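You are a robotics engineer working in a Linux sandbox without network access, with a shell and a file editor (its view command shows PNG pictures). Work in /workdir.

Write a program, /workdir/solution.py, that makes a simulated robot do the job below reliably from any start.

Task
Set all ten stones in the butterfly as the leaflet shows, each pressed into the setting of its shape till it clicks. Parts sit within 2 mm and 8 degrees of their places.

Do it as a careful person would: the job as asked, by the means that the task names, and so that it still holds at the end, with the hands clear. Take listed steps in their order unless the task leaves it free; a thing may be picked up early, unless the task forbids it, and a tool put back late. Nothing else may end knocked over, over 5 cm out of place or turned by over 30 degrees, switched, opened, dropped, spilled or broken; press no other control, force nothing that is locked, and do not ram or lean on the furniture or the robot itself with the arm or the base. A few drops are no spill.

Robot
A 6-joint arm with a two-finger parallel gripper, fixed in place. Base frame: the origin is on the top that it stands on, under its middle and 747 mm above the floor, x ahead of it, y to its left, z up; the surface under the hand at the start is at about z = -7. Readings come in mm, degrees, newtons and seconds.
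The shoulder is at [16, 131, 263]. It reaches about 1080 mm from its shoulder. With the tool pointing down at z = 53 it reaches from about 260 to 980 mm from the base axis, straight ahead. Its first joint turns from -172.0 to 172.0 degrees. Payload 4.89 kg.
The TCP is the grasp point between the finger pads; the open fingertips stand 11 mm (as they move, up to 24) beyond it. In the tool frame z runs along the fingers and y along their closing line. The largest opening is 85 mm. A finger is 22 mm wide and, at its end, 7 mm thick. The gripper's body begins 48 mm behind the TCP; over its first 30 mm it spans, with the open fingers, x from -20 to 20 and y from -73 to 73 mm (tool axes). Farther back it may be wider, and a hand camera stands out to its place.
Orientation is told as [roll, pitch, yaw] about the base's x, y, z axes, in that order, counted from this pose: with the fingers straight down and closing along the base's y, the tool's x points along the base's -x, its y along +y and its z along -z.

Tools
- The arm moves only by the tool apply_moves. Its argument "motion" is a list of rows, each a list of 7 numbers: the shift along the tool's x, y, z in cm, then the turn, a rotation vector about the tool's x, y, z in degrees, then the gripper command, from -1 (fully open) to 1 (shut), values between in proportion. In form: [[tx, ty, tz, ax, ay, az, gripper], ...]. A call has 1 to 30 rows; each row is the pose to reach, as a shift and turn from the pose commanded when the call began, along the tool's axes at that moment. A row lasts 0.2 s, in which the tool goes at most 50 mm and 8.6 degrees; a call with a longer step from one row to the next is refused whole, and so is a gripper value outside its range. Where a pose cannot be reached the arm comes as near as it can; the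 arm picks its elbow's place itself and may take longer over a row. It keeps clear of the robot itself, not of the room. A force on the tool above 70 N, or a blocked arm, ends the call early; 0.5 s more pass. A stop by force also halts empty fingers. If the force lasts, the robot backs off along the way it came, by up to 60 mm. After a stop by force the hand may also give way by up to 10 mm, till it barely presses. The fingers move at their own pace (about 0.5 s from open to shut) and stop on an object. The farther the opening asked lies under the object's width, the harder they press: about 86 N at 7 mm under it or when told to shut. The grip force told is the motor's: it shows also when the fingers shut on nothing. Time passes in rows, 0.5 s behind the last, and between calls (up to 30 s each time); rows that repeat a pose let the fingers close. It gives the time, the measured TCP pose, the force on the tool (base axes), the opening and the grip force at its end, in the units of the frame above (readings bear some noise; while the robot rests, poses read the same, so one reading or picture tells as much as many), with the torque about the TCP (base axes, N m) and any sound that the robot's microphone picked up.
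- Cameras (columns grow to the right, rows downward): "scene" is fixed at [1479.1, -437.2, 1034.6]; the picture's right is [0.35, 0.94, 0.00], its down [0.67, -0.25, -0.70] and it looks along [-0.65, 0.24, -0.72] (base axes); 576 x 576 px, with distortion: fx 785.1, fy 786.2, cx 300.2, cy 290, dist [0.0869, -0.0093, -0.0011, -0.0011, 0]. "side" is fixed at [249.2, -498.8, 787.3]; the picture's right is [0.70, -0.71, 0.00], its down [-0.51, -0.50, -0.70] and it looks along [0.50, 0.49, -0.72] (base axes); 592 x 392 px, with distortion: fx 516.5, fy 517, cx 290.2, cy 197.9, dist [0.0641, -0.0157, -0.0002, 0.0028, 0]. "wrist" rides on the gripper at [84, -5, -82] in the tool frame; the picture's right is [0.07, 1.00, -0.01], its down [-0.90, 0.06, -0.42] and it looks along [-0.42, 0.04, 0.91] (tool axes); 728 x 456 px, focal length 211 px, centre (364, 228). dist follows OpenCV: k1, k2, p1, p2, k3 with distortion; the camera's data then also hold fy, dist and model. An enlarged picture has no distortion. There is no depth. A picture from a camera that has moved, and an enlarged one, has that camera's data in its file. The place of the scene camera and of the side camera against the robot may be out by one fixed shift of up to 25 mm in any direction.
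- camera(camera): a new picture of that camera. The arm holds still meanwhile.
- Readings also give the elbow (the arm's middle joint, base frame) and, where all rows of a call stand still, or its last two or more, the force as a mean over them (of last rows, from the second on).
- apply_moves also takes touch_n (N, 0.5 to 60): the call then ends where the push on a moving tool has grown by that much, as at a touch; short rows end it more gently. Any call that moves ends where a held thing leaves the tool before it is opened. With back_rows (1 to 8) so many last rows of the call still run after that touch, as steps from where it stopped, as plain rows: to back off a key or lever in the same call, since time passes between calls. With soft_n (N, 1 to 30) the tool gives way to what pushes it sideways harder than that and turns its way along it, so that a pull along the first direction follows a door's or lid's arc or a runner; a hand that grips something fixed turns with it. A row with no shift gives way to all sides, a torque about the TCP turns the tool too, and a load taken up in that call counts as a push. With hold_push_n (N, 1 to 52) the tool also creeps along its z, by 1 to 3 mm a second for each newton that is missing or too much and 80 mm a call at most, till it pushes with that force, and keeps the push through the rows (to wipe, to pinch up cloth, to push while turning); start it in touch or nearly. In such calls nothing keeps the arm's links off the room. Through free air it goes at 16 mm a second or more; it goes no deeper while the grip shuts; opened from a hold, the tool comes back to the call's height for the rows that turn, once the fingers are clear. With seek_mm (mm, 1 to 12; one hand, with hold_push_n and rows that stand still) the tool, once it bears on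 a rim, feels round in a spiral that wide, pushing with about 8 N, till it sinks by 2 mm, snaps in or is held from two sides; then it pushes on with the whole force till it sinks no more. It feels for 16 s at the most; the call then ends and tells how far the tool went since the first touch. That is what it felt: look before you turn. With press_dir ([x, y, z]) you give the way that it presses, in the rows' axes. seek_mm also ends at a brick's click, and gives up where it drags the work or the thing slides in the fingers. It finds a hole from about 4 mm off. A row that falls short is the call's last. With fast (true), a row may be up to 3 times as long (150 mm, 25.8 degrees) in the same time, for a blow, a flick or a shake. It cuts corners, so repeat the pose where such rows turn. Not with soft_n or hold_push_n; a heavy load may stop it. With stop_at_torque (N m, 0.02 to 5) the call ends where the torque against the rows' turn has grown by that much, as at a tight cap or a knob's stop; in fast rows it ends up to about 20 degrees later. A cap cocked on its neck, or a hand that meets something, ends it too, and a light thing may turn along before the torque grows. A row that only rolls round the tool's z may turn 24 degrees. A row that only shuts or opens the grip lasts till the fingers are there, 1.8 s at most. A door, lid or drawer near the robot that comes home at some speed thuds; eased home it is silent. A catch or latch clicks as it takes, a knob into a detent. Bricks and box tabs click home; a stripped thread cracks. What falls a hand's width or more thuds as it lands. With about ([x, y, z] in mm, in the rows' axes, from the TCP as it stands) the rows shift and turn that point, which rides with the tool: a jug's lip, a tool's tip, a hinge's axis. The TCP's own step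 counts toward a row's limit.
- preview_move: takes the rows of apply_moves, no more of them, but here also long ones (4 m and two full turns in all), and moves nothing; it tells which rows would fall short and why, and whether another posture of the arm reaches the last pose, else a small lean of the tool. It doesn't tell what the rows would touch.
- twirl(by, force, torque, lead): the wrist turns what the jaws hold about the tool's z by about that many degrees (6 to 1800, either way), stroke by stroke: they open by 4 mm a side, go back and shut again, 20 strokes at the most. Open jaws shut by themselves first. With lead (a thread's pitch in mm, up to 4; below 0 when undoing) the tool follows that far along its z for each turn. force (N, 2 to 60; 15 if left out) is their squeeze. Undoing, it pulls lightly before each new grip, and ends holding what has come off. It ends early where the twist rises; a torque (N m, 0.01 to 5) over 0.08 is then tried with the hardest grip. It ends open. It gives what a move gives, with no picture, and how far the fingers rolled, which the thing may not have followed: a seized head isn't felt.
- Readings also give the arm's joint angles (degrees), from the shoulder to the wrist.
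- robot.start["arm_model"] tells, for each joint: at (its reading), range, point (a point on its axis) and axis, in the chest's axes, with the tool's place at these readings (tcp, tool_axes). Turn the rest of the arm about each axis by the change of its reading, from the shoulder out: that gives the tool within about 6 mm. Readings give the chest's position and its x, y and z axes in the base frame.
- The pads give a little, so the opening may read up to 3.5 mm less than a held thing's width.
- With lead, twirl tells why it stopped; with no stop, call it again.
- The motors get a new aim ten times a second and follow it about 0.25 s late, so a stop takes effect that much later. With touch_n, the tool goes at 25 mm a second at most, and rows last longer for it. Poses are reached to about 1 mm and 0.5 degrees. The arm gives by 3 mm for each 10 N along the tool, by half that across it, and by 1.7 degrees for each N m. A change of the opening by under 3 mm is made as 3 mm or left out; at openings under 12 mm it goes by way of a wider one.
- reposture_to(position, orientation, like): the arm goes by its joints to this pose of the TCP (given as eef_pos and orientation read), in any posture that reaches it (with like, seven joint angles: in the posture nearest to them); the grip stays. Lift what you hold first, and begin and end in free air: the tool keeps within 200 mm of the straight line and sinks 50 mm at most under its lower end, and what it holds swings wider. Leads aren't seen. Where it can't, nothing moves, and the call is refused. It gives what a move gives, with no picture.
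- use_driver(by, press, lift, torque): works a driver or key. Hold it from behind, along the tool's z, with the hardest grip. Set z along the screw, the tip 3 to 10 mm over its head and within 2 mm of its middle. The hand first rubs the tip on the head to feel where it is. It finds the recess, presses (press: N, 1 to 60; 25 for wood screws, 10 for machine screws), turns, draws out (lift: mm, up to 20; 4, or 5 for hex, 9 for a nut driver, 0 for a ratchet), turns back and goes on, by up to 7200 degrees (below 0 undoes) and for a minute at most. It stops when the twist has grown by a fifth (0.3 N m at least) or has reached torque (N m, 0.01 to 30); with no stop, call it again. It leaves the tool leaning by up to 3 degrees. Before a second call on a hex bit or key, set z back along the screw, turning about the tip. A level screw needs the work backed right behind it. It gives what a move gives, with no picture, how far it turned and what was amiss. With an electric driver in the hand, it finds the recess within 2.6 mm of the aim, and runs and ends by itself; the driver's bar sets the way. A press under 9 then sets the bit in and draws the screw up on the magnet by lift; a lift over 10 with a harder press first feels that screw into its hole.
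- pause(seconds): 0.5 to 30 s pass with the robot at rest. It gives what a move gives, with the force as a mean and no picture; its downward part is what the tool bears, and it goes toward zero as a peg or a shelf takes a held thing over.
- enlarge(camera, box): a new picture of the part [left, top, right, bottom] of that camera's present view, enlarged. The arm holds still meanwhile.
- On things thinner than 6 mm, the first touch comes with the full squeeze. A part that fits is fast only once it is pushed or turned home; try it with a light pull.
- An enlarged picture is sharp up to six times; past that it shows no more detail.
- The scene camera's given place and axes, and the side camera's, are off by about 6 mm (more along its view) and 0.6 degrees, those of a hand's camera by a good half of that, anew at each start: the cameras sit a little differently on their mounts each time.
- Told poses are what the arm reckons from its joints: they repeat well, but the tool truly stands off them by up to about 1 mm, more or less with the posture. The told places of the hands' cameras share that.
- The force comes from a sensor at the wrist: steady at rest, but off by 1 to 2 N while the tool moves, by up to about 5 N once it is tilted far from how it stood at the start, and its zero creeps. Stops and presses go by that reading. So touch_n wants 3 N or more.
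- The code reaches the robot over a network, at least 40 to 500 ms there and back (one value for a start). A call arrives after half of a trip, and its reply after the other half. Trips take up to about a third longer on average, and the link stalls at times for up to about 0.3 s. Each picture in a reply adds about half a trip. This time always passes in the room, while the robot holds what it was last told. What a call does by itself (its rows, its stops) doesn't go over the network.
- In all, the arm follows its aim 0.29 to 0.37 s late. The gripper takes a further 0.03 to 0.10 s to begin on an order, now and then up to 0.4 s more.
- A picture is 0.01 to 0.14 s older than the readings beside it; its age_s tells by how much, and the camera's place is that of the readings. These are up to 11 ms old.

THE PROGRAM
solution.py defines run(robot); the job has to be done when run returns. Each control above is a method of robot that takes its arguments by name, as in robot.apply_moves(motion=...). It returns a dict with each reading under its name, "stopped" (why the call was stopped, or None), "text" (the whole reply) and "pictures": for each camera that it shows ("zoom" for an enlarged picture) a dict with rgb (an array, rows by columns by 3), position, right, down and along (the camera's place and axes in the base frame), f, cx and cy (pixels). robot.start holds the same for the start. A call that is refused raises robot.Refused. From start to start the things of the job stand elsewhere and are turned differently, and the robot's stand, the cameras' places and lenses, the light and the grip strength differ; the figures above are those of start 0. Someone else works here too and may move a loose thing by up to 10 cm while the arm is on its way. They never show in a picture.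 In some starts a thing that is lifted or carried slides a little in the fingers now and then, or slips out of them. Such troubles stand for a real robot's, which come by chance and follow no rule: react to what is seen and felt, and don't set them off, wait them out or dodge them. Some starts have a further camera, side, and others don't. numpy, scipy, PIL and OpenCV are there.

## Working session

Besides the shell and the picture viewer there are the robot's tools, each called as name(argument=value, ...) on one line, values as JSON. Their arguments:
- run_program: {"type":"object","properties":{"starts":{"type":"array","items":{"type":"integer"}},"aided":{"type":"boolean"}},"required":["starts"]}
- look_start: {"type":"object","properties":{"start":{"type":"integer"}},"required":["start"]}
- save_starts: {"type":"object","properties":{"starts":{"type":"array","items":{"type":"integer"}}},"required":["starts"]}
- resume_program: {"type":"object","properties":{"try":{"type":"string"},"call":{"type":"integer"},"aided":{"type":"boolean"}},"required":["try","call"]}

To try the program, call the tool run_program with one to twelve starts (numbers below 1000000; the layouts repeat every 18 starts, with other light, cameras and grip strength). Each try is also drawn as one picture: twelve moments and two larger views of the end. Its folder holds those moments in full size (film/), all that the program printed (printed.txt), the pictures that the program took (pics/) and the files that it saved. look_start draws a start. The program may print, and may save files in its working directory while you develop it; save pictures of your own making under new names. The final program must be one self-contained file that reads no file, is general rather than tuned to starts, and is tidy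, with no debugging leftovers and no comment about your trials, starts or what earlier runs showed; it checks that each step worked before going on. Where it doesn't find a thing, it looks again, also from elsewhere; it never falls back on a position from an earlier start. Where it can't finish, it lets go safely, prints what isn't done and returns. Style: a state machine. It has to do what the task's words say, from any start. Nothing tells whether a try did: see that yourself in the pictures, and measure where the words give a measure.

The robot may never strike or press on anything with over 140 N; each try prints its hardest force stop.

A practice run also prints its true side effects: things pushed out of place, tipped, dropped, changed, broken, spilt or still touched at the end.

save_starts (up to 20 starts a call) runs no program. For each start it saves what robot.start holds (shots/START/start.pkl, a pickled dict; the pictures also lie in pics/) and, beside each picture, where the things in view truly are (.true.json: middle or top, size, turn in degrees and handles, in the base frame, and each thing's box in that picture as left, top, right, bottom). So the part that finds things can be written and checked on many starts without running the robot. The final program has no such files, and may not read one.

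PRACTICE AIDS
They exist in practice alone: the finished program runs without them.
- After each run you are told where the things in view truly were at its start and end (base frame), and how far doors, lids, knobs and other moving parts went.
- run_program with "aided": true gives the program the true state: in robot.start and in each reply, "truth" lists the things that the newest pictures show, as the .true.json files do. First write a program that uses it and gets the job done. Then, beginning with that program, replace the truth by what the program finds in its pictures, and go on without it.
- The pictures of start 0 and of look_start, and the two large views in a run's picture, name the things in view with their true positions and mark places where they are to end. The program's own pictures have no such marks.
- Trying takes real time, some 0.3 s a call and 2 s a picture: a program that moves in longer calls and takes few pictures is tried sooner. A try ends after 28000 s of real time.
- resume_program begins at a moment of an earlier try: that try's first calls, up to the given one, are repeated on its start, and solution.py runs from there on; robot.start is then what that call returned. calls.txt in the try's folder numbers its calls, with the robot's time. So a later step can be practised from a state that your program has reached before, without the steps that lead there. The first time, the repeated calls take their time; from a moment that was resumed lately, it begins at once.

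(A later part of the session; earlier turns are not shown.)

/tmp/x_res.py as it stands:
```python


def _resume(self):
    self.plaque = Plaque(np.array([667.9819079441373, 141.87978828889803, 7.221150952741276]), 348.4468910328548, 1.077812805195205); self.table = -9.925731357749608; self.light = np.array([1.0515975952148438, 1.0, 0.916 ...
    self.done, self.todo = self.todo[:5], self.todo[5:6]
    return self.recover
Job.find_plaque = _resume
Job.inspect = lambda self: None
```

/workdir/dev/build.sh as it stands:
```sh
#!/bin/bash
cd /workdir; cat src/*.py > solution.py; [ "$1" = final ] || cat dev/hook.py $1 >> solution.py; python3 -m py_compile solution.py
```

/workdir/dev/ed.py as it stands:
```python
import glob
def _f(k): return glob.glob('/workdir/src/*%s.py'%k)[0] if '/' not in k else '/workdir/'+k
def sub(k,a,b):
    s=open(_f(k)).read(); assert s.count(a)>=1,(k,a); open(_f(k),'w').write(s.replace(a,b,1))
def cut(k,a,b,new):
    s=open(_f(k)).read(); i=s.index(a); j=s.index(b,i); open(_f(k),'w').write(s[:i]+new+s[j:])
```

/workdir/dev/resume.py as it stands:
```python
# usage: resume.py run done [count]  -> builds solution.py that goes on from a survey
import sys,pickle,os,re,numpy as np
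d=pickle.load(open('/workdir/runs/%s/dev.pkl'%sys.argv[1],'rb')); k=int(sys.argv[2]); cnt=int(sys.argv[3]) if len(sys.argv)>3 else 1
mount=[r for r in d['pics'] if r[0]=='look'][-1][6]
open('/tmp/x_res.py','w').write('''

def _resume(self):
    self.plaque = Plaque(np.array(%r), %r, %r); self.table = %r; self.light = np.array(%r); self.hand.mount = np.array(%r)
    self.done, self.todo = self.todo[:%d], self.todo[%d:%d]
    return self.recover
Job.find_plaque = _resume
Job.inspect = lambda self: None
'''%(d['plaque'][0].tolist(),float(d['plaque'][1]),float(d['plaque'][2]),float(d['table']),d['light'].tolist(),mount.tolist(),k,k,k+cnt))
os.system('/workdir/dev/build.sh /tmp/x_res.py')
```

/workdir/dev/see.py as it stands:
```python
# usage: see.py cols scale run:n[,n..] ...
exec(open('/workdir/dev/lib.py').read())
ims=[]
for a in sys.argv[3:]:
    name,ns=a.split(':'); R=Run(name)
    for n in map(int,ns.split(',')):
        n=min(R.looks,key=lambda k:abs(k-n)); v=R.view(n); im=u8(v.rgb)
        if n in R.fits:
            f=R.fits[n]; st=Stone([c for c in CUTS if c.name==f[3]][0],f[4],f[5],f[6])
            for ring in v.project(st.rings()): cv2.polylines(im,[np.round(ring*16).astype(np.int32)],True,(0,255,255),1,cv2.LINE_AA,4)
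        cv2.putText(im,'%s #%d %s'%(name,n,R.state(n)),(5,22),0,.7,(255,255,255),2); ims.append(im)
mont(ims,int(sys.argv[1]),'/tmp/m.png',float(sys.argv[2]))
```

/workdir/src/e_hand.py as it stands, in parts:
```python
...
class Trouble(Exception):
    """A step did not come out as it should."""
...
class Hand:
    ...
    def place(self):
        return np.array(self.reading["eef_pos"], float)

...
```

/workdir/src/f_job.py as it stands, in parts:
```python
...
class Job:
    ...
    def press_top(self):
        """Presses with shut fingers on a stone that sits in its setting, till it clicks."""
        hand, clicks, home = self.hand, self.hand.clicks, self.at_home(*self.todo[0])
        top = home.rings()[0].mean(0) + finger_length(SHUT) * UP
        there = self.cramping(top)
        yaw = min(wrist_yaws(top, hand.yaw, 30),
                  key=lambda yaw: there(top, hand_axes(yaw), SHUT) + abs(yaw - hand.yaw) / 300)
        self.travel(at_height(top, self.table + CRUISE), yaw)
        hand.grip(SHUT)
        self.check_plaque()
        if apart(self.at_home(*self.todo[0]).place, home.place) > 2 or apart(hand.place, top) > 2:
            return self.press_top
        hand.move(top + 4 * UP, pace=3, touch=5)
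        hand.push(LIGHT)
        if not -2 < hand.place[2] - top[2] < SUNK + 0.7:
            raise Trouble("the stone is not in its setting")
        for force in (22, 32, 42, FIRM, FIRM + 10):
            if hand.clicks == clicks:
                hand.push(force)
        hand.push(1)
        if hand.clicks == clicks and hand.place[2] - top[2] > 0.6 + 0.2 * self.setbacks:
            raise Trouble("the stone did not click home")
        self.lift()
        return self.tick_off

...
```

View /tmp/moved.png

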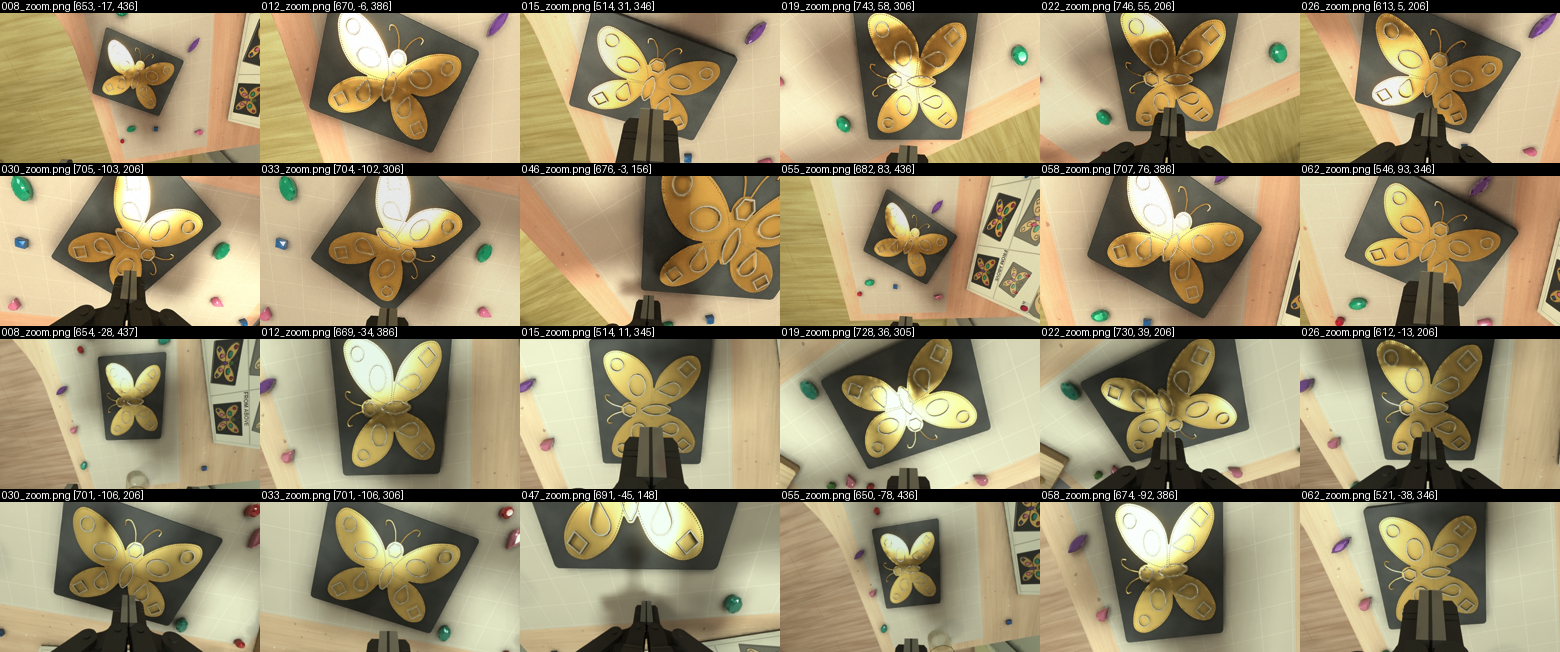

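```bash
cd /workdir && python3 - <<'EOF'
exec(open('dev/ed.py').read())
sub('job','''        if hand.clicks == clicks and hand.place[2] - top[2] > 0.6 + 0.2 * self.setbacks:
            raise Trouble("the stone did not click home")
''','''        if hand.clicks == clicks:
            if hand.place[2] - top[2] > 0.6 + 0.2 * self.setbacks:
                raise Trouble("the stone did not click home")
            print(f"The {home.cut.name} stone goes no deeper, but no click was heard.")
''')
EOF
cat dev/x_drop.py; python3 dev/rep.py 037 | grep -A40 start117 | head -40 | cut -c1-170
```

```text
# ---- practice: let each stone go once on its way
_carry = Job.carry; _dropped = set()
def _dropping(self):
    hand = self.hand; k = len(self.done); rng = np.random.default_rng(int(abs(hand.place[0]) * 10))
    if k in _dropped: return _carry(self)
    _dropped.add(k); home = self.at_home(*self.todo[0]).place
    p = hand.aim + (home - hand.aim) * rng.uniform(0.35, 1); yaw = easy_yaw(p) - 90 + rng.uniform(-15, 15)
    self.travel(at_height(p, self.table + 85), yaw, pace=20)
    hand.move(hand.aim, yaw, rng.uniform(45, 75))
    hand.grip(hand.width + 6); hand.grip(SHUT)
    raise Trouble('DROPPED')
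Job.carry = _dropping
037_start117 END real=1939 {'calibrate': 1, 'survey': 15, 'put_down': 5, 'study': 10, 'press': 5} snap@ 5 13 13 13 13 seeks 0 minclear 3
    #916   !! grasp Trouble('the drop stone is not where it was')
    #1067   !! locate Trouble('the drop stone is not where it was')
    #1134   !! locate Trouble('the drop stone is not where it was')
    #1201   !! locate Trouble('the drop stone is not where it was')
    #1268   !! locate Trouble('the drop stone is not where it was')
    #1335   !! locate Trouble('the drop stone is not where it was')
    #1402   !! locate Trouble('the drop stone is not where it was')
    #1469   !! locate Trouble('the drop stone is not where it was')
    #1536   !! locate Trouble('the drop stone is not where it was')
037_start118 END real=2448 {'calibrate': 1, 'survey': 12, 'press': 10, 'study': 16, 'put_down': 7} snap@ 13 13 9 13 13 22 13 22 22 13 seeks 0 minclear -2
    #759   !! grasp Trouble('the drop stone is not where it was')
```

```bash
cd /workdir && sed -n 998,1008p runs/037_start117/calls.txt; python3 dev/resume.py 037_start117 5 1 && tail -9 solution.py | cut -c1-160
```

```text
998 1393.0 s apply_moves
999 1397.9 s apply_moves
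1000 1400.5 s apply_moves
1001 1401.8 s apply_moves
1002 1403.2 s apply_moves
1003 1404.2 s apply_moves
1004 1405.3 s apply_moves
1005 1406.4 s pause
1006 1406.5 s enlarge
1007 1409.3 s apply_moves
1008 1415.2 s apply_moves
        _pk.dump(dict(pics=_PICS, room=_J.room, table=_J.table, light=_J.light, plaque=pl and (pl.place, pl.yaw, pl.scale)), open('dev.pkl', 'wb'))


def _resume(self):
    self.plaque = Plaque(np.array([630.5342990775723, 137.428052471871, 16.986527024532883]), 9.581191655005053, 1.0738190201077407); self.table = 0.03018163347
    self.done, self.todo = self.todo[:5], self.todo[5:6]
    return self.recover
Job.find_plaque = _resume
Job.inspect = lambda self: None
```

resume_program(try="037_start117", call=1004, aided=true)

```text
start 117: the program ran to its end; ended at 1999 s after 434 calls; force stops 1, the hardest at 70 N; side effects: none; picture: runs/039_start117/film.png
truly, at the start (base frame, mm): butterfly plaque middle [632.0, 137.0, 11.0], turned 10.0 degrees; long stone middle [887.0, 69.0, 7.0], turned 65.0 degrees; hexagon stone middle [816.0, -39.0, 7.0], turned -81.0 degrees; oval stone middle [699.0, -57.0, 7.0], turned -172.0 degrees; oval stone middle [905.0, 251.0, 7.0], turned -125.0 degrees; drop stone middle [456.0, -80.0, 7.0], turned 127.0 degrees; drop stone middle [637.0, -27.0, 7.0], turned 40.0 degrees; round stone middle [383.0, -112.0, 7.0], turned 157.0 degrees; round stone middle [789.0, -7.0, 7.0], turned -99.0 degrees; square stone middle [494.0, 89.0, 7.0], turned 18.0 degrees; square stone middle [380.0, 56.0, 7.0], turned 61.0 degrees; resin bottle middle [391.0, 187.0, 50.0], turned -16.0 degrees; toadstool figure middle [293.0, 161.0, 35.0], turned 2.0 degrees; fish figure middle [290.0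, 228.0, 32.0], turned 2.0 degrees; candle middle [261.0, 290.0, 47.0], turned 2.0 degrees; clover figure middle [230.0, 159.0, 36.0], turned 2.0 degrees
truly, at the end (base frame, mm): butterfly plaque middle [632.0, 138.0, 11.0], turned 10.0 degrees; long stone middle [633.0, 129.0, 25.0], turned 10.0 degrees; hexagon stone middle [626.0, 171.0, 25.0], turned -50.0 degrees; oval stone middle [585.0, 150.0, 25.0], turned -170.0 degrees; oval stone middle [672.0, 165.0, 25.0], turned 10.0 degrees; drop stone middle [673.0, 114.0, 25.0], turned 9.0 degrees; drop stone middle [601.0, 102.0, 25.0], turned 10.0 degrees; round stone middle [383.0, -112.0, 7.0], turned 157.0 degrees; round stone middle [789.0, -7.0, 7.0], turned -99.0 degrees; square stone middle [494.0, 89.0, 7.0], turned 18.0 degrees; square stone middle [380.0, 56.0, 7.0], turned 61.0 degrees; leaflet middle [693.0, 404.0, 127.0], turned 8.0 degrees; resin bottle middle [391.0, 187.0, 50.0], turned -16.0 degrees; toadstool figure middle [293.0, 161.0, 35.0], turned 2.0 degrees; fish figure middle [290.0, 228.0, 32.0], turned 2.0 degrees
Setback: the drop stone does not come up
Setback: stopped in row 9: the held thing left the tool; the commanded pose is now the measured one
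```

```bash
cd /workdir && python3 dev/rep.py 039 x | cut -c1-220; grep -n -i "force\|stop" runs/039_start117/dev.txt | cut -c1-200 | head -20; cat dev/log.py
```

```text
039_start117 END real=523 {'survey': 3, 'study': 6, 'put_down': 4, 'press': 1} snap@ 13 seeks 0 minclear 45
    #96   !! grasp Trouble('the drop stone does not come up')
    #249   !! put_down Trouble('stopped in row 9: the held thing left the tool; the commanded pose is now the measured 
    #425 drop  [#77 136/136 0.53] ! [#179 137/136 0.48] put [#223 135/136 0.52] put ! [#326 179/180 0.66] put [#366 90/90 0.36] put [#405 1/0 0.52]
15:    #94 {} [608.5, 135.7, 55.8] [-0.7, 0.0, 0.4] 21.3 stopped in row 1: the held thing left the tool; the commanded pose is now the measured one
17:    #96 {} [608.1, 135.6, 57.4] [-0.2, 0.2, 0.3] 18.9 stopped in row 1: the held thing left the tool; the commanded pose is now the measured one
36:    #190 {} [597.4, 139.3, 46.6] [-0.1, 0.2, 0.9] 16.5 stopped in row 1: the force on the tool passed its limit at 70 N (the readings are from after the stop); the commanded pose is now the measure
43:    #208 {'touch_n': 4} [642.4, 48.8, 46.9] [1.4, 0.9, 0.9] 15.9 stopped in row 4: the force on the tool changed by as much as was asked; the commanded pose now lies on the row's line, as far along
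58:    #249 {} [645.6, 47.8, 64.3] [1.3, 0.7, 0.2] 16.7 stopped in row 9: the held thing left the tool; the commanded pose is now the measured one
59:  !! put_down Trouble('stopped in row 9: the held thing left the tool; the commanded pose is now the measured one')
77:    #351 {'touch_n': 4} [644.7, 49.4, 38.9] [2.0, 0.4, 1.2] 31.6 stopped in row 8: the force on the tool changed by as much as was asked; the commanded pose now lies on the row's line, as far along
86:    #373 {} [646.4, 66.0, 41.9] [-0.5, 0.5, 3.0] 26.7 stopped in row 2: the held thing left the tool; the commanded pose is now the measured one
93:    #390 {'touch_n': 4} [642.8, 53.7, 41.0] [1.7, 0.7, 1.1] 21.3 stopped in row 3: the force on the tool changed by as much as was asked; the commanded pose now lies on the row's line, as far along
import sys,re,glob
f=glob.glob('/workdir/runs/%s/dev.txt'%sys.argv[1])[0]; a,b=map(int,sys.argv[2:4]); n=0
L=open(f).readlines()
for l,nx in zip(L,L[1:]+['']):
    if l.startswith('  fit') and nx.split()[:2]==l.split()[:2]: continue
    m=re.search(r'#(\d+)',l); n=int(m[1]) if m else n
    if a<=n<=b and not l.rstrip().endswith(' N') and not l.startswith(tuple(['  plaque','  blobs'] if len(sys.argv)<5 else ['zz'])): print(l.rstrip()[:230])
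```

```bash
cd /workdir && sed -n 28,42p runs/039_start117/dev.txt | cut -c1-230; sed -n 178,202p runs/039_start117/calls.txt | tr '\n' ';'; python3 dev/see.py 3 0.6 039_start117:77,179,200,201,202,203,204,205 2>&1 | tail -2; ls runs/039_start117/pics | grep png | sort -n | awk -F_ '$1>160 && $1<215' | tr '\n' ' '
```

```text
LOCATE #167 t=1605 real=169 drop [770.8, 69.4, 350.1] -85.5 0.0
  fit #170 [601.2, 132.0, 27.3] yaw 64.0 tilt 0.0 sharp 0.17 d [0.3, -2.7, 0.0] -2.0 TRUE [606.0, 131.0, 25.0] -91.0 tilt 136
STUDY #170 t=1610 real=173 drop [612.5, 85.5, 109.5] -85.5 0.0
  fit #179 [606.4, 133.3, 23.2] yaw -92.3 tilt 137.0 sharp 0.48 d [5.9, 2.6, 3.1] 99.7 TRUE [606.0, 131.0, 25.0] -91.0 tilt 136
GRASP #179 t=1618 real=190 drop [609.4, 111.6, 109.5] -85.5 0.0
  choose [598.5, 138.9, 45.8] yaw -46 lean -25 width 23.8 play 9.0 plain 0 cost 13.02
  grip 22.3 21.9 F 0.1 [-1.5, 2.7, 5.5] clear 45 swing 52
  grip 19.1 21.3 F 16.1 [-3.6, 1.6, 5.8] clear 45 swing 53
    #190 {} [597.4, 139.3, 46.6] [-0.1, 0.2, 0.9] 16.5 stopped in row 1: the force on the tool passed its limit at 70 N (the readings are from after the stop); the commanded pose is now the measured one
  grip 15.9 16.5 F 9.8 [-0.1, 0.2, 0.9] clear 45 swing 53
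  grip 12.7 16.5 F 21.0 [-0.8, 0.8, 0.7] clear 45 swing 53
  grip 9.5 15.9 F 55.6 [-0.3, 0.8, 0.8] clear 45 swing 53
  pick True 15.9 55.7 [597.7, 139.0, 62.6]
PUT_DOWN #200 t=1655 real=215 drop [597.7, 139.0, 62.6] -45.9 15.9
  plaque #205 [631.2, 138.0, 17.2] yaw 9.6 S 1.074 share 1.00 TRUE [632.0, 137.0, 11.0] 10.0 tilt 0
178 243.8 s enlarge;179 249.5 s apply_moves;180 250.6 s pause;181 250.7 s enlarge;182 251.7 s apply_moves;183 252.8 s pause;184 252.9 s enlarge;185 254.1 s apply_moves;186 255.2 s pause;187 255.3 s enlarge;188 256.5 s apply_moves;189 257.6 s pause;190 257.7 s enlarge;191 258.9 s apply_moves;192 260.0 s pause;193 260.1 s enlarge;194 269.7 s apply_moves;195 270.8 s pause;196 270.8 s enlarge;197 271.8 s apply_moves;198 272.9 s pause;199 273.0 s enlarge;200 274.2 s apply_moves;201 275.3 s pause;202 275.4 s enlarge;
```

```bash
cd /workdir && dev/build.sh final && awk 'length>100' solution.py | wc -l && diff solution.py runs/038_start300/solution.py; python3 - <<'EOF'
import ast,re
s=open('/workdir/solution.py').read(); t=ast.parse(s)
names=set()
for n in ast.walk(t):
    if isinstance(n,(ast.FunctionDef,ast.ClassDef)): names.add(n.name)
    if isinstance(n,(ast.Import,ast.ImportFrom)): names|={(a.asname or a.name) for a in n.names}
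    if isinstance(n,ast.Name) and isinstance(n.ctx,ast.Store): names.add(n.id)
print('used once:',[n for n in names if len(re.findall(r'\b%s\b'%n,s))<2])
EOF
```

```text
0
1467,1470c1467,1468
<         if hand.clicks == clicks:
<             if hand.place[2] - top[2] > 0.6 + 0.2 * self.setbacks:
<                 raise Trouble("the stone did not click home")
<             print(f"The {home.cut.name} stone goes no deeper, but no click was heard.")
---
>         if hand.clicks == clicks and hand.place[2] - top[2] > 0.6 + 0.2 * self.setbacks:
>             raise Trouble("the stone did not click home")
used once: []
```

run_program(starts=[312,313,314,315,316,317,4018,50219,73120,160421,482722,905023])

```text
start 312: the program ran to its end; ended at 822 s after 585 calls; force stops 0; side effects: none; picture: runs/040_start312/film.png
truly, at the start (base frame, mm): butterfly plaque middle [670.0, 75.0, 8.0], turned 14.0 degrees; long stone middle [457.0, 206.0, 4.0], turned -54.0 degrees; hexagon stone middle [563.0, -62.0, 4.0], turned -99.0 degrees; oval stone middle [452.0, 137.0, 4.0], turned 11.0 degrees; oval stone middle [429.0, -11.0, 4.0], turned 72.0 degrees; drop stone middle [845.0, -84.0, 4.0], turned -12.0 degrees; drop stone middle [857.0, -6.0, 4.0], turned -161.0 degrees; round stone middle [864.0, 145.0, 4.0], turned -52.0 degrees; round stone middle [878.0, 50.0, 4.0], turned 130.0 degrees; square stone middle [944.0, -2.0, 4.0], turned 23.0 degrees; square stone middle [401.0, -97.0, 4.0], turned -124.0 degrees; leaflet middle [639.0, 384.0, 136.0], turned -1.0 degrees; toadstool figure middle [364.0, 105.0, 31.0], turned 7.0 degrees; fish figure middle [355.0, 172.0, 28.0], turned 7.0 degrees; candle middle [320.0, 230.0, 43.0],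 turned 7.0 degrees; star figure middle [293.0, 164.0, 34.0], turned 7.0 degrees
truly, at the end (base frame, mm): butterfly plaque middle [670.0, 75.0, 8.0], turned 14.0 degrees; long stone middle [672.0, 67.0, 22.0], turned 14.0 degrees; hexagon stone middle [661.0, 109.0, 22.0], turned -107.0 degrees; oval stone middle [622.0, 84.0, 22.0], turned 14.0 degrees; oval stone middle [708.0, 106.0, 22.0], turned -166.0 degrees; drop stone middle [713.0, 55.0, 22.0], turned 14.0 degrees; drop stone middle [641.0, 37.0, 22.0], turned 14.0 degrees; round stone middle [734.0, 143.0, 22.0], turned -53.0 degrees; round stone middle [581.0, 105.0, 22.0], turned 125.0 degrees; square stone middle [615.0, 3.0, 22.0], turned 14.0 degrees; square stone middle [751.0, 37.0, 22.0], turned -166.0 degrees; leaflet middle [639.0, 384.0, 136.0], turned -1.0 degrees; toadstool figure middle [364.0, 105.0, 31.0], turned 7.0 degrees; fish figure middle [355.0, 172.0, 28.0], turned 7.0 degrees; clover figure middle [301.0, 97.0, 32.0], turned 7.0 degrees; candle cup middle [310.0, 31.0, 19.0], turned 7.0 degrees
Setback: the drop stone is not where it was

start 313: the program ran to its end; ended at 698 s after 531 calls; force stops 1, the hardest at 70 N; side effects: none; picture: runs/040_start313/film.png
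truly, at the start (base frame, mm): butterfly plaque middle [649.0, 143.0, 3.0], turned 175.0 degrees; long stone middle [543.0, -3.0, 0.0], turned 123.0 degrees; hexagon stone middle [687.0, 0.0, 0.0], turned 120.0 degrees; oval stone middle [470.0, 55.0, 0.0], turned -98.0 degrees; oval stone middle [809.0, 89.0, 0.0], turned 82.0 degrees; drop stone middle [358.0, 22.0, 0.0], turned 17.0 degrees; drop stone middle [581.0, -75.0, 0.0], turned -10.0 degrees; round stone middle [873.0, 77.0, 0.0], turned 61.0 degrees; round stone middle [343.0, 173.0, 0.0], turned -173.0 degrees; square stone middle [798.0, -60.0, 0.0], turned 37.0 degrees; square stone middle [448.0, -21.0, 0.0], turned 21.0 degrees; resin bottle middle [308.0, -109.0, 43.0], turned 96.0 degrees
truly, at the end (base frame, mm): butterfly plaque middle [649.0, 143.0, 3.0], turned 175.0 degrees; long stone middle [650.0, 152.0, 17.0], turned 174.0 degrees; hexagon stone middle [646.0, 109.0, 17.0], turned 114.0 degrees; oval stone middle [604.0, 127.0, 17.0], turned 174.0 degrees; oval stone middle [691.0, 119.0, 17.0], turned 175.0 degrees; drop stone middle [616.0, 177.0, 17.0], turned 174.0 degrees; drop stone middle [688.0, 170.0, 17.0], turned 174.0 degrees; round stone middle [722.0, 86.0, 17.0], turned 63.0 degrees; round stone middle [567.0, 101.0, 17.0], turned 34.0 degrees; square stone middle [586.0, 205.0, 17.0], turned 84.0 degrees; square stone middle [724.0, 192.0, 17.0], turned 84.0 degrees; leaflet middle [557.0, 387.0, 117.0], turned -5.0 degrees; fish figure middle [276.0, 209.0, 23.0], turned -4.0 degrees; toadstool figure middle [272.0, 146.0, 26.0], turned -4.0 degrees; candle middle [254.0, 271.0, 37.0], turned -4.0 degrees; star figure middle [216.0, 213.0, 28.0], turned -4.0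 degrees

start 314: the program ran to its end; ended at 836 s after 645 calls; force stops 0; side effects: none; picture: runs/040_start314/film.png
truly, at the start (base frame, mm): butterfly plaque middle [650.0, 94.0, 4.0], turned 8.0 degrees; long stone middle [610.0, -119.0, 1.0], turned -11.0 degrees; hexagon stone middle [868.0, 30.0, 1.0], turned 20.0 degrees; oval stone middle [439.0, -61.0, 1.0], turned 32.0 degrees; oval stone middle [859.0, -42.0, 1.0], turned 100.0 degrees; drop stone middle [634.0, -72.0, 1.0], turned -58.0 degrees; drop stone middle [480.0, 92.0, 1.0], turned -140.0 degrees; round stone middle [783.0, -49.0, 1.0], turned -112.0 degrees; round stone middle [896.0, 3.0, 1.0], turned 160.0 degrees; square stone middle [806.0, 43.0, 1.0], turned -2.0 degrees; square stone middle [575.0, -60.0, 1.0], turned 84.0 degrees; resin bottle middle [300.0, -176.0, 44.0], turned -12.0 degrees
truly, at the end (base frame, mm): butterfly plaque middle [650.0, 94.0, 4.0], turned 8.0 degrees; long stone middle [651.0, 86.0, 18.0], turned 8.0 degrees; hexagon stone middle [645.0, 126.0, 18.0], turned 129.0 degrees; oval stone middle [688.0, 119.0, 18.0], turned 8.0 degrees; oval stone middle [605.0, 107.0, 18.0], turned 9.0 degrees; drop stone middle [688.0, 71.0, 18.0], turned 9.0 degrees; drop stone middle [619.0, 61.0, 18.0], turned 8.0 degrees; round stone middle [569.0, 131.0, 18.0], turned -105.0 degrees; round stone middle [717.0, 152.0, 18.0], turned 165.0 degrees; square stone middle [591.0, 32.0, 18.0], turned -82.0 degrees; square stone middle [723.0, 50.0, 18.0], turned 98.0 degrees; leaflet middle [717.0, 329.0, 120.0], turned 0.0 degrees; lab beaker middle [389.0, 263.0, 41.0], turned -152.0 degrees; toadstool figure middle [306.0, 98.0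, 28.0], turned 3.0 degrees; fish figure middle [302.0, 163.0, 25.0], turned 3.0 degrees
truly, parts that move: light switch rocker turns from -7 (shut) to 7 (open) degrees: 7 at the start, 7 to 7 on the way, 7 at the end
Setback: the oval stone is not where it was

start 315: the program ran to its end; ended at 576 s after 443 calls; force stops 0; side effects: none; picture: runs/040_start315/film.png
truly, at the start (base frame, mm): butterfly plaque middle [632.0, 137.0, 11.0], turned 10.0 degrees; long stone middle [887.0, 70.0, 7.0], turned 65.0 degrees; hexagon stone middle [816.0, -39.0, 7.0], turned -81.0 degrees; oval stone middle [699.0, -57.0, 7.0], turned -172.0 degrees; oval stone middle [904.0, 251.0, 7.0], turned -125.0 degrees; drop stone middle [457.0, -79.0, 7.0], turned 127.0 degrees; drop stone middle [637.0, -27.0, 7.0], turned 40.0 degrees; round stone middle [383.0, -112.0, 7.0], turned 157.0 degrees; round stone middle [789.0, -7.0, 7.0], turned -99.0 degrees; square stone middle [494.0, 89.0, 7.0], turned 18.0 degrees; square stone middle [380.0, 56.0, 7.0], turned 61.0 degrees; resin bottle middle [391.0, 188.0, 50.0], turned -16.0 degrees; toadstool figure middle [293.0, 161.0, 35.0], turned 2.0 degrees; candle cup middle [232.0, 91.0, 23.0], turned 2.0 degrees
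truly, at the end (base frame, mm): butterfly plaque middle [631.0, 137.0, 11.0], turned 10.0 degrees; long stone middle [633.0, 129.0, 25.0], turned 10.0 degrees; hexagon stone middle [625.0, 171.0, 25.0], turned -111.0 degrees; oval stone middle [585.0, 150.0, 25.0], turned -170.0 degrees; oval stone middle [671.0, 165.0, 25.0], turned -171.0 degrees; drop stone middle [672.0, 114.0, 25.0], turned 9.0 degrees; drop stone middle [600.0, 102.0, 25.0], turned 10.0 degrees; round stone middle [700.0, 200.0, 25.0], turned 144.0 degrees; round stone middle [546.0, 173.0, 25.0], turned -82.0 degrees; square stone middle [572.0, 71.0, 25.0], turned 10.0 degrees; square stone middle [709.0, 94.0, 25.0], turned 8.0 degrees; leaflet middle [693.0, 404.0, 127.0], turned 8.0 degrees; resin bottle middle [391.0, 188.0, 50.0], turned -16.0 degrees; toadstool figure middle [293.0, 161.0, 35.0], turned 2.0 degrees; fish figure middle [290.0, 228.0, 32.0], turned 2.0 degrees

start 316: the program ran to its end; ended at 1210 s after 703 calls; force stops 1, the hardest at 74 N; side effects: none; picture: runs/040_start316/film.png
truly, at the start (base frame, mm): butterfly plaque middle [606.0, 108.0, 8.0], turned -20.0 degrees; long stone middle [808.0, -96.0, 4.0], turned -28.0 degrees; hexagon stone middle [798.0, -25.0, 4.0], turned 76.0 degrees; oval stone middle [343.0, -95.0, 4.0], turned -40.0 degrees; oval stone middle [818.0, -153.0, 4.0], turned -8.0 degrees; drop stone middle [705.0, -51.0, 4.0], turned -44.0 degrees; drop stone middle [454.0, -183.0, 4.0], turned 149.0 degrees; round stone middle [513.0, -118.0, 4.0], turned 173.0 degrees; round stone middle [410.0, -42.0, 4.0], turned 2.0 degrees; square stone middle [372.0, 47.0, 4.0], turned -166.0 degrees; square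 stone middle [905.0, 29.0, 4.0], turned -93.0 degrees; toadstool figure middle [301.0, 56.0, 30.0], turned 1.0 degrees; fish figure middle [299.0, 120.0, 27.0], turned 1.0 degrees; resin bottle middle [385.0, 236.0, 47.0], turned 74.0 degrees; clover figure middle [241.0, 55.0, 31.0], turned 1.0 degrees; candle middle [272.0, 180.0, 41.0], turned 1.0 degrees
truly, at the end (base frame, mm): butterfly plaque middle [606.0, 108.0, 8.0], turned -20.0 degrees; long stone middle [603.0, 100.0, 22.0], turned -20.0 degrees; hexagon stone middle [618.0, 140.0, 22.0], turned 100.0 degrees; oval stone middle [572.0, 142.0, 22.0], turned -20.0 degrees; oval stone middle [654.0, 112.0, 22.0], turned -20.0 degrees; drop stone middle [562.0, 92.0, 22.0], turned -21.0 degrees; drop stone middle [630.0, 67.0, 22.0], turned -20.0 degrees; round stone middle [697.0, 128.0, 22.0], turned 159.0 degrees; round stone middle [550.0, 182.0, 22.0], turned 17.0 degrees; square stone middle [521.0, 80.0, 22.0], turned 70.0 degrees; square stone middle [652.0, 32.0, 22.0], turned -110.0 degrees; leaflet middle [687.0, 340.0, 122.0], turned -9.0 degrees; resin bottle middle [385.0, 236.0, 47.0], turned 74.0 degrees; toadstool figure middle [301.0, 56.0, 30.0], turned 1.0 degrees; fish figure middle [299.0, 120.0, 27.0], turned 1.0 degrees; candle middle [272.0, 180.0, 41.0], turned 1.0 degrees
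Setback: stopped in row 15: the held thing left the tool; the commanded pose is now the measured one
Setback: stopped in row 7: the held thing left the tool; the commanded pose is now the measured one

start 317: the program ran to its end; ended at 623 s after 486 calls; force stops 0; side effects: none; picture: runs/040_start317/film.png
truly, at the start (base frame, mm): butterfly plaque middle [714.0, -6.0, 7.0], turned -3.0 degrees; long stone middle [898.0, -29.0, 4.0], turned -94.0 degrees; hexagon stone middle [748.0, -139.0, 4.0], turned -83.0 degrees; oval stone middle [548.0, -99.0, 4.0], turned -114.0 degrees; oval stone middle [816.0, -149.0, 4.0], turned 8.0 degrees; drop stone middle [693.0, -175.0, 4.0], turned -48.0 degrees; drop stone middle [781.0, 115.0, 4.0], turned 176.0 degrees; round stone middle [913.0, -168.0, 4.0], turned -82.0 degrees; round stone middle [895.0, 24.0, 4.0], turned -78.0 degrees; square stone middle [663.0, -135.0, 4.0], turned -4.0 degrees; square stone middle [496.0, -136.0, 4.0], turned 16.0 degrees; leaflet middle [711.0, 271.0, 123.0], turned 4.0 degrees; pen pot middle [408.0, 305.0, 46.0], turned -71.0 degrees; candle middle [362.0, 202.0, 44.0], turned -14.0 degrees; fish figure middle [372.0, 135.0, 29.0], turned -14.0 degrees; lab beaker middle [447.0, 31.0, 44.0], turned -5.0 degrees
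truly, at the end (base frame, mm): butterfly plaque middle [713.0, -6.0, 7.0], turned -3.0 degrees; long stone middle [713.0, -13.0, 19.0], turned 177.0 degrees; hexagon stone middle [715.0, 24.0, 19.0], turned -64.0 degrees; oval stone middle [753.0, 10.0, 19.0], turned -3.0 degrees; oval stone middle [675.0, 14.0, 19.0], turned -3.0 degrees; drop stone middle [680.0, -30.0, 19.0], turned -3.0 degrees; drop stone middle [744.0, -34.0, 19.0], turned -3.0 degrees; round stone middle [785.0, 35.0, 19.0], turned -94.0 degrees; round stone middle [647.0, 42.0, 19.0], turned -70.0 degrees; square stone middle [649.0, -51.0, 19.0], turned -3.0 degrees; square stone middle [772.0, -58.0, 19.0], turned 86.0 degrees; leaflet middle [711.0, 271.0, 123.0], turned 4.0 degrees; lab beaker middle [447.0, 31.0, 44.0], turned -5.0 degrees; resin bottle middle [382.0, -82.0, 47.0], turned 152.0 degrees; toadstool figure middle [356.0, 70.0, 32.0], turned -14.0 degrees; fish figure middle [372.0, 135.0, 29.0], turned -14.0 degrees
Setback: the oval stone is not where it was

start 4018: the program ran to its end; ended at 851 s after 552 calls; force stops 0; side effects: none; picture: runs/040_start4018/film.png
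truly, at the start (base frame, mm): butterfly plaque middle [666.0, 141.0, 1.0], turned -12.0 degrees; long stone middle [414.0, -35.0, -2.0], turned 141.0 degrees; hexagon stone middle [924.0, -50.0, -2.0], turned -162.0 degrees; oval stone middle [846.0, 186.0, -2.0], turned -147.0 degrees; oval stone middle [732.0, -79.0, -2.0], turned -88.0 degrees; drop stone middle [678.0, -66.0, -2.0], turned -150.0 degrees; drop stone middle [616.0, 7.0, -2.0], turned -30.0 degrees; round stone middle [420.0, 312.0, -2.0], turned -168.0 degrees; round stone middle [491.0, 215.0, -2.0], turned -10.0 degrees; square stone middle [522.0, -5.0, -2.0], turned 45.0 degrees; square stone middle [875.0, 87.0, -2.0], turned 5.0 degrees; leaflet middle [701.0, 387.0, 128.0], turned -10.0 degrees; pen pot middle [297.0, 375.0, 39.0], turned -139.0 degrees; candle middle [295.0, 250.0, 38.0], turned -1.0 degrees; fish figure middle [321.0, 185.0, 23.0], turned -1.0 degrees; lab beaker middle [422.0, 95.0, 38.0], turned 70.0 degrees
truly, at the end (base frame, mm): butterfly plaque middle [666.0, 141.0, 1.0], turned -12.0 degrees; long stone middle [664.0, 132.0, 15.0], turned 168.0 degrees; hexagon stone middle [673.0, 174.0, 15.0], turned 169.0 degrees; oval stone middle [627.0, 170.0, 15.0], turned -12.0 degrees; oval stone middle [713.0, 152.0, 15.0], turned -12.0 degrees; drop stone middle [696.0, 104.0, 15.0], turned -12.0 degrees; drop stone middle [624.0, 119.0, 15.0], turned -12.0 degrees; round stone middle [753.0, 174.0, 15.0], turned 179.0 degrees; round stone middle [600.0, 206.0, 15.0], turned 10.0 degrees; square stone middle [723.0, 72.0, 15.0], turned 168.0 degrees; square stone middle [586.0, 101.0, 15.0], turned -13.0 degrees; leaflet middle [701.0, 387.0, 128.0], turned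 -10.0 degrees; lab beaker middle [422.0, 95.0, 38.0], turned 70.0 degrees
Setback: the oval stone is not where it was

start 50219: the program ran to its end; ended at 690 s after 546 calls; force stops 0; side effects: none; picture: runs/040_start50219/film.png
truly, at the start (base frame, mm): butterfly plaque middle [660.0, 35.0, 5.0], turned 6.0 degrees; long stone middle [909.0, 100.0, 1.0], turned -20.0 degrees; hexagon stone middle [811.0, 63.0, 1.0], turned -2.0 degrees; oval stone middle [437.0, -103.0, 1.0], turned -143.0 degrees; oval stone middle [632.0, -146.0, 1.0], turned -4.0 degrees; drop stone middle [862.0, 57.0, 1.0], turned 110.0 degrees; drop stone middle [889.0, -21.0, 1.0], turned 52.0 degrees; round stone middle [524.0, -151.0, 1.0], turned 59.0 degrees; round stone middle [431.0, 17.0, 1.0], turned 171.0 degrees; square stone middle [954.0, -88.0, 1.0], turned -94.0 degrees; square stone middle [707.0, -79.0, 1.0], turned -42.0 degrees; pen pot middle [329.0, -261.0, 43.0], turned 60.0 degrees; candle cup middle [266.0, -3.0, 18.0], turned -10.0 degrees; toadstool figure middle [344.0, 55.0, 30.0], turned -10.0 degrees; candle cup middle [201.0, 8.0, 18.0], turned -10.0 degrees
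truly, at the end (base frame, mm): butterfly plaque middle [660.0, 35.0, 5.0], turned 6.0 degrees; long stone middle [661.0, 27.0, 18.0], turned 6.0 degrees; hexagon stone middle [657.0, 69.0, 18.0], turned 6.0 degrees; oval stone middle [615.0, 51.0, 18.0], turned -174.0 degrees; oval stone middle [701.0, 59.0, 18.0], turned 6.0 degrees; drop stone middle [627.0, 2.0, 18.0], turned 5.0 degrees; drop stone middle [699.0, 10.0, 18.0], turned 6.0 degrees; round stone middle [732.0, 92.0, 18.0], turned 51.0 degrees; round stone middle [579.0, 77.0, 18.0], turned 164.0 degrees; square stone middle [734.0, -12.0, 18.0], turned 6.0 degrees; square stone middle [598.0, -26.0, 18.0], turned -84.0 degrees; leaflet middle [613.0, 307.0, 125.0], turned 10.0 degrees; toadstool figure middle [344.0, 55.0, 30.0], turned -10.0 degrees; fish figure middle [355.0, 125.0, 27.0], turned -10.0 degrees; candle middle [338.0, 195.0, 43.0], turned -10.0 degrees; clover figure middle [278.0, 67.0, 31.0], turned -10.0 degrees
Setback: stopped in row 3: the held thing left the tool; the commanded pose is now the measured one

start 73120: the program ran to its end; ended at 600 s after 421 calls; force stops 0; side effects: none; picture: runs/040_start73120/film.png
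truly, at the start (base frame, mm): butterfly plaque middle [666.0, 141.0, 1.0], turned -12.0 degrees; long stone middle [414.0, -35.0, -2.0], turned 141.0 degrees; hexagon stone middle [924.0, -50.0, -2.0], turned -162.0 degrees; oval stone middle [846.0, 186.0, -2.0], turned -147.0 degrees; oval stone middle [732.0, -79.0, -2.0], turned -88.0 degrees; drop stone middle [678.0, -66.0, -2.0], turned -150.0 degrees; drop stone middle [616.0, 7.0, -2.0], turned -30.0 degrees; round stone middle [420.0, 312.0, -2.0], turned -168.0 degrees; round stone middle [491.0, 215.0, -2.0], turned -10.0 degrees; square stone middle [522.0, -5.0, -2.0], turned 45.0 degrees; square stone middle [875.0, 87.0, -2.0], turned 5.0 degrees; candle middle [295.0, 250.0, 38.0], turned -1.0 degrees; pen pot middle [297.0, 375.0, 39.0], turned -139.0 degrees; candle middle [222.0, 251.0, 38.0], turned -1.0 degrees; fish figure middle [321.0, 185.0, 23.0], turned -1.0 degrees; star figure middle [257.0, 186.0, 29.0], turned -1.0 degrees
truly, at the end (base frame, mm): butterfly plaque middle [666.0, 141.0, 1.0], turned -12.0 degrees; long stone middle [664.0, 132.0, 15.0], turned 168.0 degrees; hexagon stone middle [673.0, 174.0, 15.0], turned 168.0 degrees; oval stone middle [627.0, 170.0, 15.0], turned -12.0 degrees; oval stone middle [713.0, 152.0, 15.0], turned 168.0 degrees; drop stone middle [695.0, 104.0, 15.0], turned -12.0 degrees; drop stone middle [624.0, 119.0, 15.0], turned -13.0 degrees; round stone middle [753.0, 174.0, 15.0], turned 167.0 degrees; round stone middle [600.0, 207.0, 15.0], turned 9.0 degrees; square stone middle [722.0, 72.0, 15.0], turned 168.0 degrees; square stone middle [586.0, 101.0, 15.0], turned -12.0 degrees; leaflet middle [701.0, 387.0, 128.0], turned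 -10.0 degrees; lab beaker middle [422.0, 95.0, 38.0], turned 70.0 degrees; toadstool figure middle [320.0, 116.0, 26.0], turned -1.0 degrees; fish figure middle [321.0, 185.0, 23.0], turned -1.0 degrees; candle middle [295.0, 250.0, 38.0], turned -1.0 degrees

start 160421: the program ran to its end; ended at 606 s after 479 calls; force stops 0; side effects: none; picture: runs/040_start160421/film.png
truly, at the start (base frame, mm): butterfly plaque middle [689.0, -28.0, 9.0], turned 167.0 degrees; long stone middle [608.0, -208.0, 5.0], turned -163.0 degrees; hexagon stone middle [474.0, -76.0, 5.0], turned 8.0 degrees; oval stone middle [845.0, -239.0, 5.0], turned 143.0 degrees; oval stone middle [576.0, 80.0, 5.0], turned 88.0 degrees; drop stone middle [513.0, -88.0, 5.0], turned -24.0 degrees; drop stone middle [718.0, -219.0, 5.0], turned 28.0 degrees; round stone middle [537.0, -121.0, 5.0], turned -100.0 degrees; round stone middle [451.0, 113.0, 5.0], turned -75.0 degrees; square stone middle [478.0, -141.0, 5.0], turned -52.0 degrees; square stone middle [954.0, 148.0, 5.0], turned 132.0 degrees; leaflet middle [660.0, 259.0, 127.0], turned 4.0 degrees; fish figure middle [386.0, 131.0, 28.0], turned 17.0 degrees; candle middle [345.0, 180.0, 42.0], turned 17.0 degrees; toadstool figure middle [404.0, 72.0, 31.0], turned 17.0 degrees; star figure middle [331.0, 114.0, 33.0], turned 17.0 degrees
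truly, at the end (base frame, mm): butterfly plaque middle [688.0, -28.0, 9.0], turned 167.0 degrees; long stone middle [690.0, -20.0, 21.0], turned 167.0 degrees; hexagon stone middle [681.0, -58.0, 21.0], turned -14.0 degrees; oval stone middle [644.0, -37.0, 21.0], turned 167.0 degrees; oval stone middle [723.0, -55.0, 21.0], turned 167.0 degrees; drop stone middle [727.0, -9.0, 21.0], turned 167.0 degrees; drop stone middle [662.0, 7.0, 21.0], turned 167.0 degrees; round stone middle [607.0, -56.0, 21.0], turned -103.0 degrees; round stone middle [747.0, -90.0, 21.0], turned -133.0 degrees; square stone middle [762.0, 8.0, 21.0], turned 76.0 degrees; square stone middle [637.0, 37.0, 21.0], turned 167.0 degrees; leaflet middle [660.0, 259.0, 127.0], turned 4.0 degrees; toadstool figure middle [404.0, 72.0, 31.0], turned 17.0 degrees; lab beaker middle [940.0, -81.0, 46.0], turned 47.0 degrees; fish figure middle [386.0, 131.0, 28.0], turned 17.0 degrees; candle cup middle [367.0, -4.0, 20.0], turned 17.0 degrees

start 482722: the program ran to its end; ended at 737 s after 440 calls; force stops 0; side effects: none; picture: runs/040_start482722/film.png
truly, at the start (base frame, mm): butterfly plaque middle [531.0, -88.0, 8.0], turned -106.0 degrees; long stone middle [837.0, 33.0, 5.0], turned 69.0 degrees; hexagon stone middle [898.0, -51.0, 5.0], turned 52.0 degrees; oval stone middle [474.0, 86.0, 5.0], turned 162.0 degrees; oval stone middle [399.0, 49.0, 5.0], turned -86.0 degrees; drop stone middle [940.0, 35.0, 5.0], turned -105.0 degrees; drop stone middle [391.0, -206.0, 5.0], turned 34.0 degrees; round stone middle [431.0, 65.0, 5.0], turned -28.0 degrees; round stone middle [796.0, -67.0, 5.0], turned -66.0 degrees; square stone middle [746.0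, -45.0, 5.0], turned -106.0 degrees; square stone middle [645.0, 76.0, 5.0], turned -34.0 degrees; leaflet middle [719.0, 215.0, 135.0], turned -5.0 degrees; toadstool figure middle [329.0, 56.0, 35.0], turned -6.0 degrees; fish figure middle [337.0, 126.0, 31.0], turned -6.0 degrees; resin bottle middle [293.0, -100.0, 48.0], turned -153.0 degrees
truly, at the end (base frame, mm): butterfly plaque middle [528.0, -87.0, 8.0], turned -106.0 degrees; long stone middle [520.0, -85.0, 21.0], turned 74.0 degrees; hexagon stone middle [559.0, -96.0, 21.0], turned 74.0 degrees; oval stone middle [535.0, -132.0, 21.0], turned 74.0 degrees; oval stone middle [558.0, -52.0, 21.0], turned -106.0 degrees; drop stone middle [492.0, -112.0, 21.0], turned -106.0 degrees; drop stone middle [510.0, -46.0, 21.0], turned -106.0 degrees; round stone middle [594.0, -29.0, 21.0], turned -37.0 degrees; round stone middle [554.0, -171.0, 21.0], turned -61.0 degrees; square stone middle [495.0, -9.0, 21.0], turned -106.0 degrees; square stone middle [459.0, -136.0, 21.0], turned 74.0 degrees; resin bottle middle [293.0, -100.0, 48.0], turned -153.0 degrees; toadstool figure middle [329.0, 56.0, 35.0], turned -6.0 degrees; candle cup middle [255.0, -7.0, 22.0], turned -6.0 degrees; fish figure middle [337.0, 126.0, 31.0], turned -6.0 degrees; clover figure middle [263.0, 63.0, 35.0], turned -6.0 degrees

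start 905023: the program ran to its end; ended at 847 s after 623 calls; force stops 0; side effects: none; picture: runs/040_start905023/film.png
truly, at the start (base frame, mm): butterfly plaque middle [642.0, 63.0, 6.0], turned 10.0 degrees; long stone middle [766.0, -107.0, 3.0], turned -24.0 degrees; hexagon stone middle [542.0, -135.0, 3.0], turned -12.0 degrees; oval stone middle [817.0, 20.0, 3.0], turned -65.0 degrees; oval stone middle [498.0, -101.0, 3.0], turned -71.0 degrees; drop stone middle [716.0, -61.0, 3.0], turned 121.0 degrees; drop stone middle [460.0, 97.0, 3.0], turned -5.0 degrees; round stone middle [388.0, -25.0, 3.0], turned 83.0 degrees; round stone middle [508.0, -187.0, 3.0], turned -91.0 degrees; square stone middle [693.0, -120.0, 3.0], turned -117.0 degrees; square stone middle [798.0, 253.0, 3.0], turned 140.0 degrees; lab beaker middle [377.0, -139.0, 43.0], turned -97.0 degrees; candle cup middle [309.0, -7.0, 17.0], turned 45.0 degrees; candle cup middle [351.0, 34.0, 17.0], turned 45.0 degrees; heart figure middle [265.0, 37.0, 28.0], turned 45.0 degrees; clover figure middle [307.0, 79.0, 29.0], turned 45.0 degrees
truly, at the end (base frame, mm): butterfly plaque middle [642.0, 64.0, 6.0], turned 10.0 degrees; long stone middle [643.0, 56.0, 19.0], turned 10.0 degrees; hexagon stone middle [636.0, 95.0, 19.0], turned 11.0 degrees; oval stone middle [679.0, 90.0, 19.0], turned 11.0 degrees; oval stone middle [598.0, 75.0, 19.0], turned -170.0 degrees; drop stone middle [613.0, 30.0, 19.0], turned 10.0 degrees; drop stone middle [680.0, 42.0, 19.0], turned 10.0 degrees; round stone middle [561.0, 97.0, 19.0], turned 100.0 degrees; round stone middle [706.0, 123.0, 19.0], turned -171.0 degrees; square stone middle [586.0, 1.0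, 19.0], turned -170.0 degrees; square stone middle [715.0, 23.0, 19.0], turned -170.0 degrees; leaflet middle [542.0, 324.0, 124.0], turned -3.0 degrees
```

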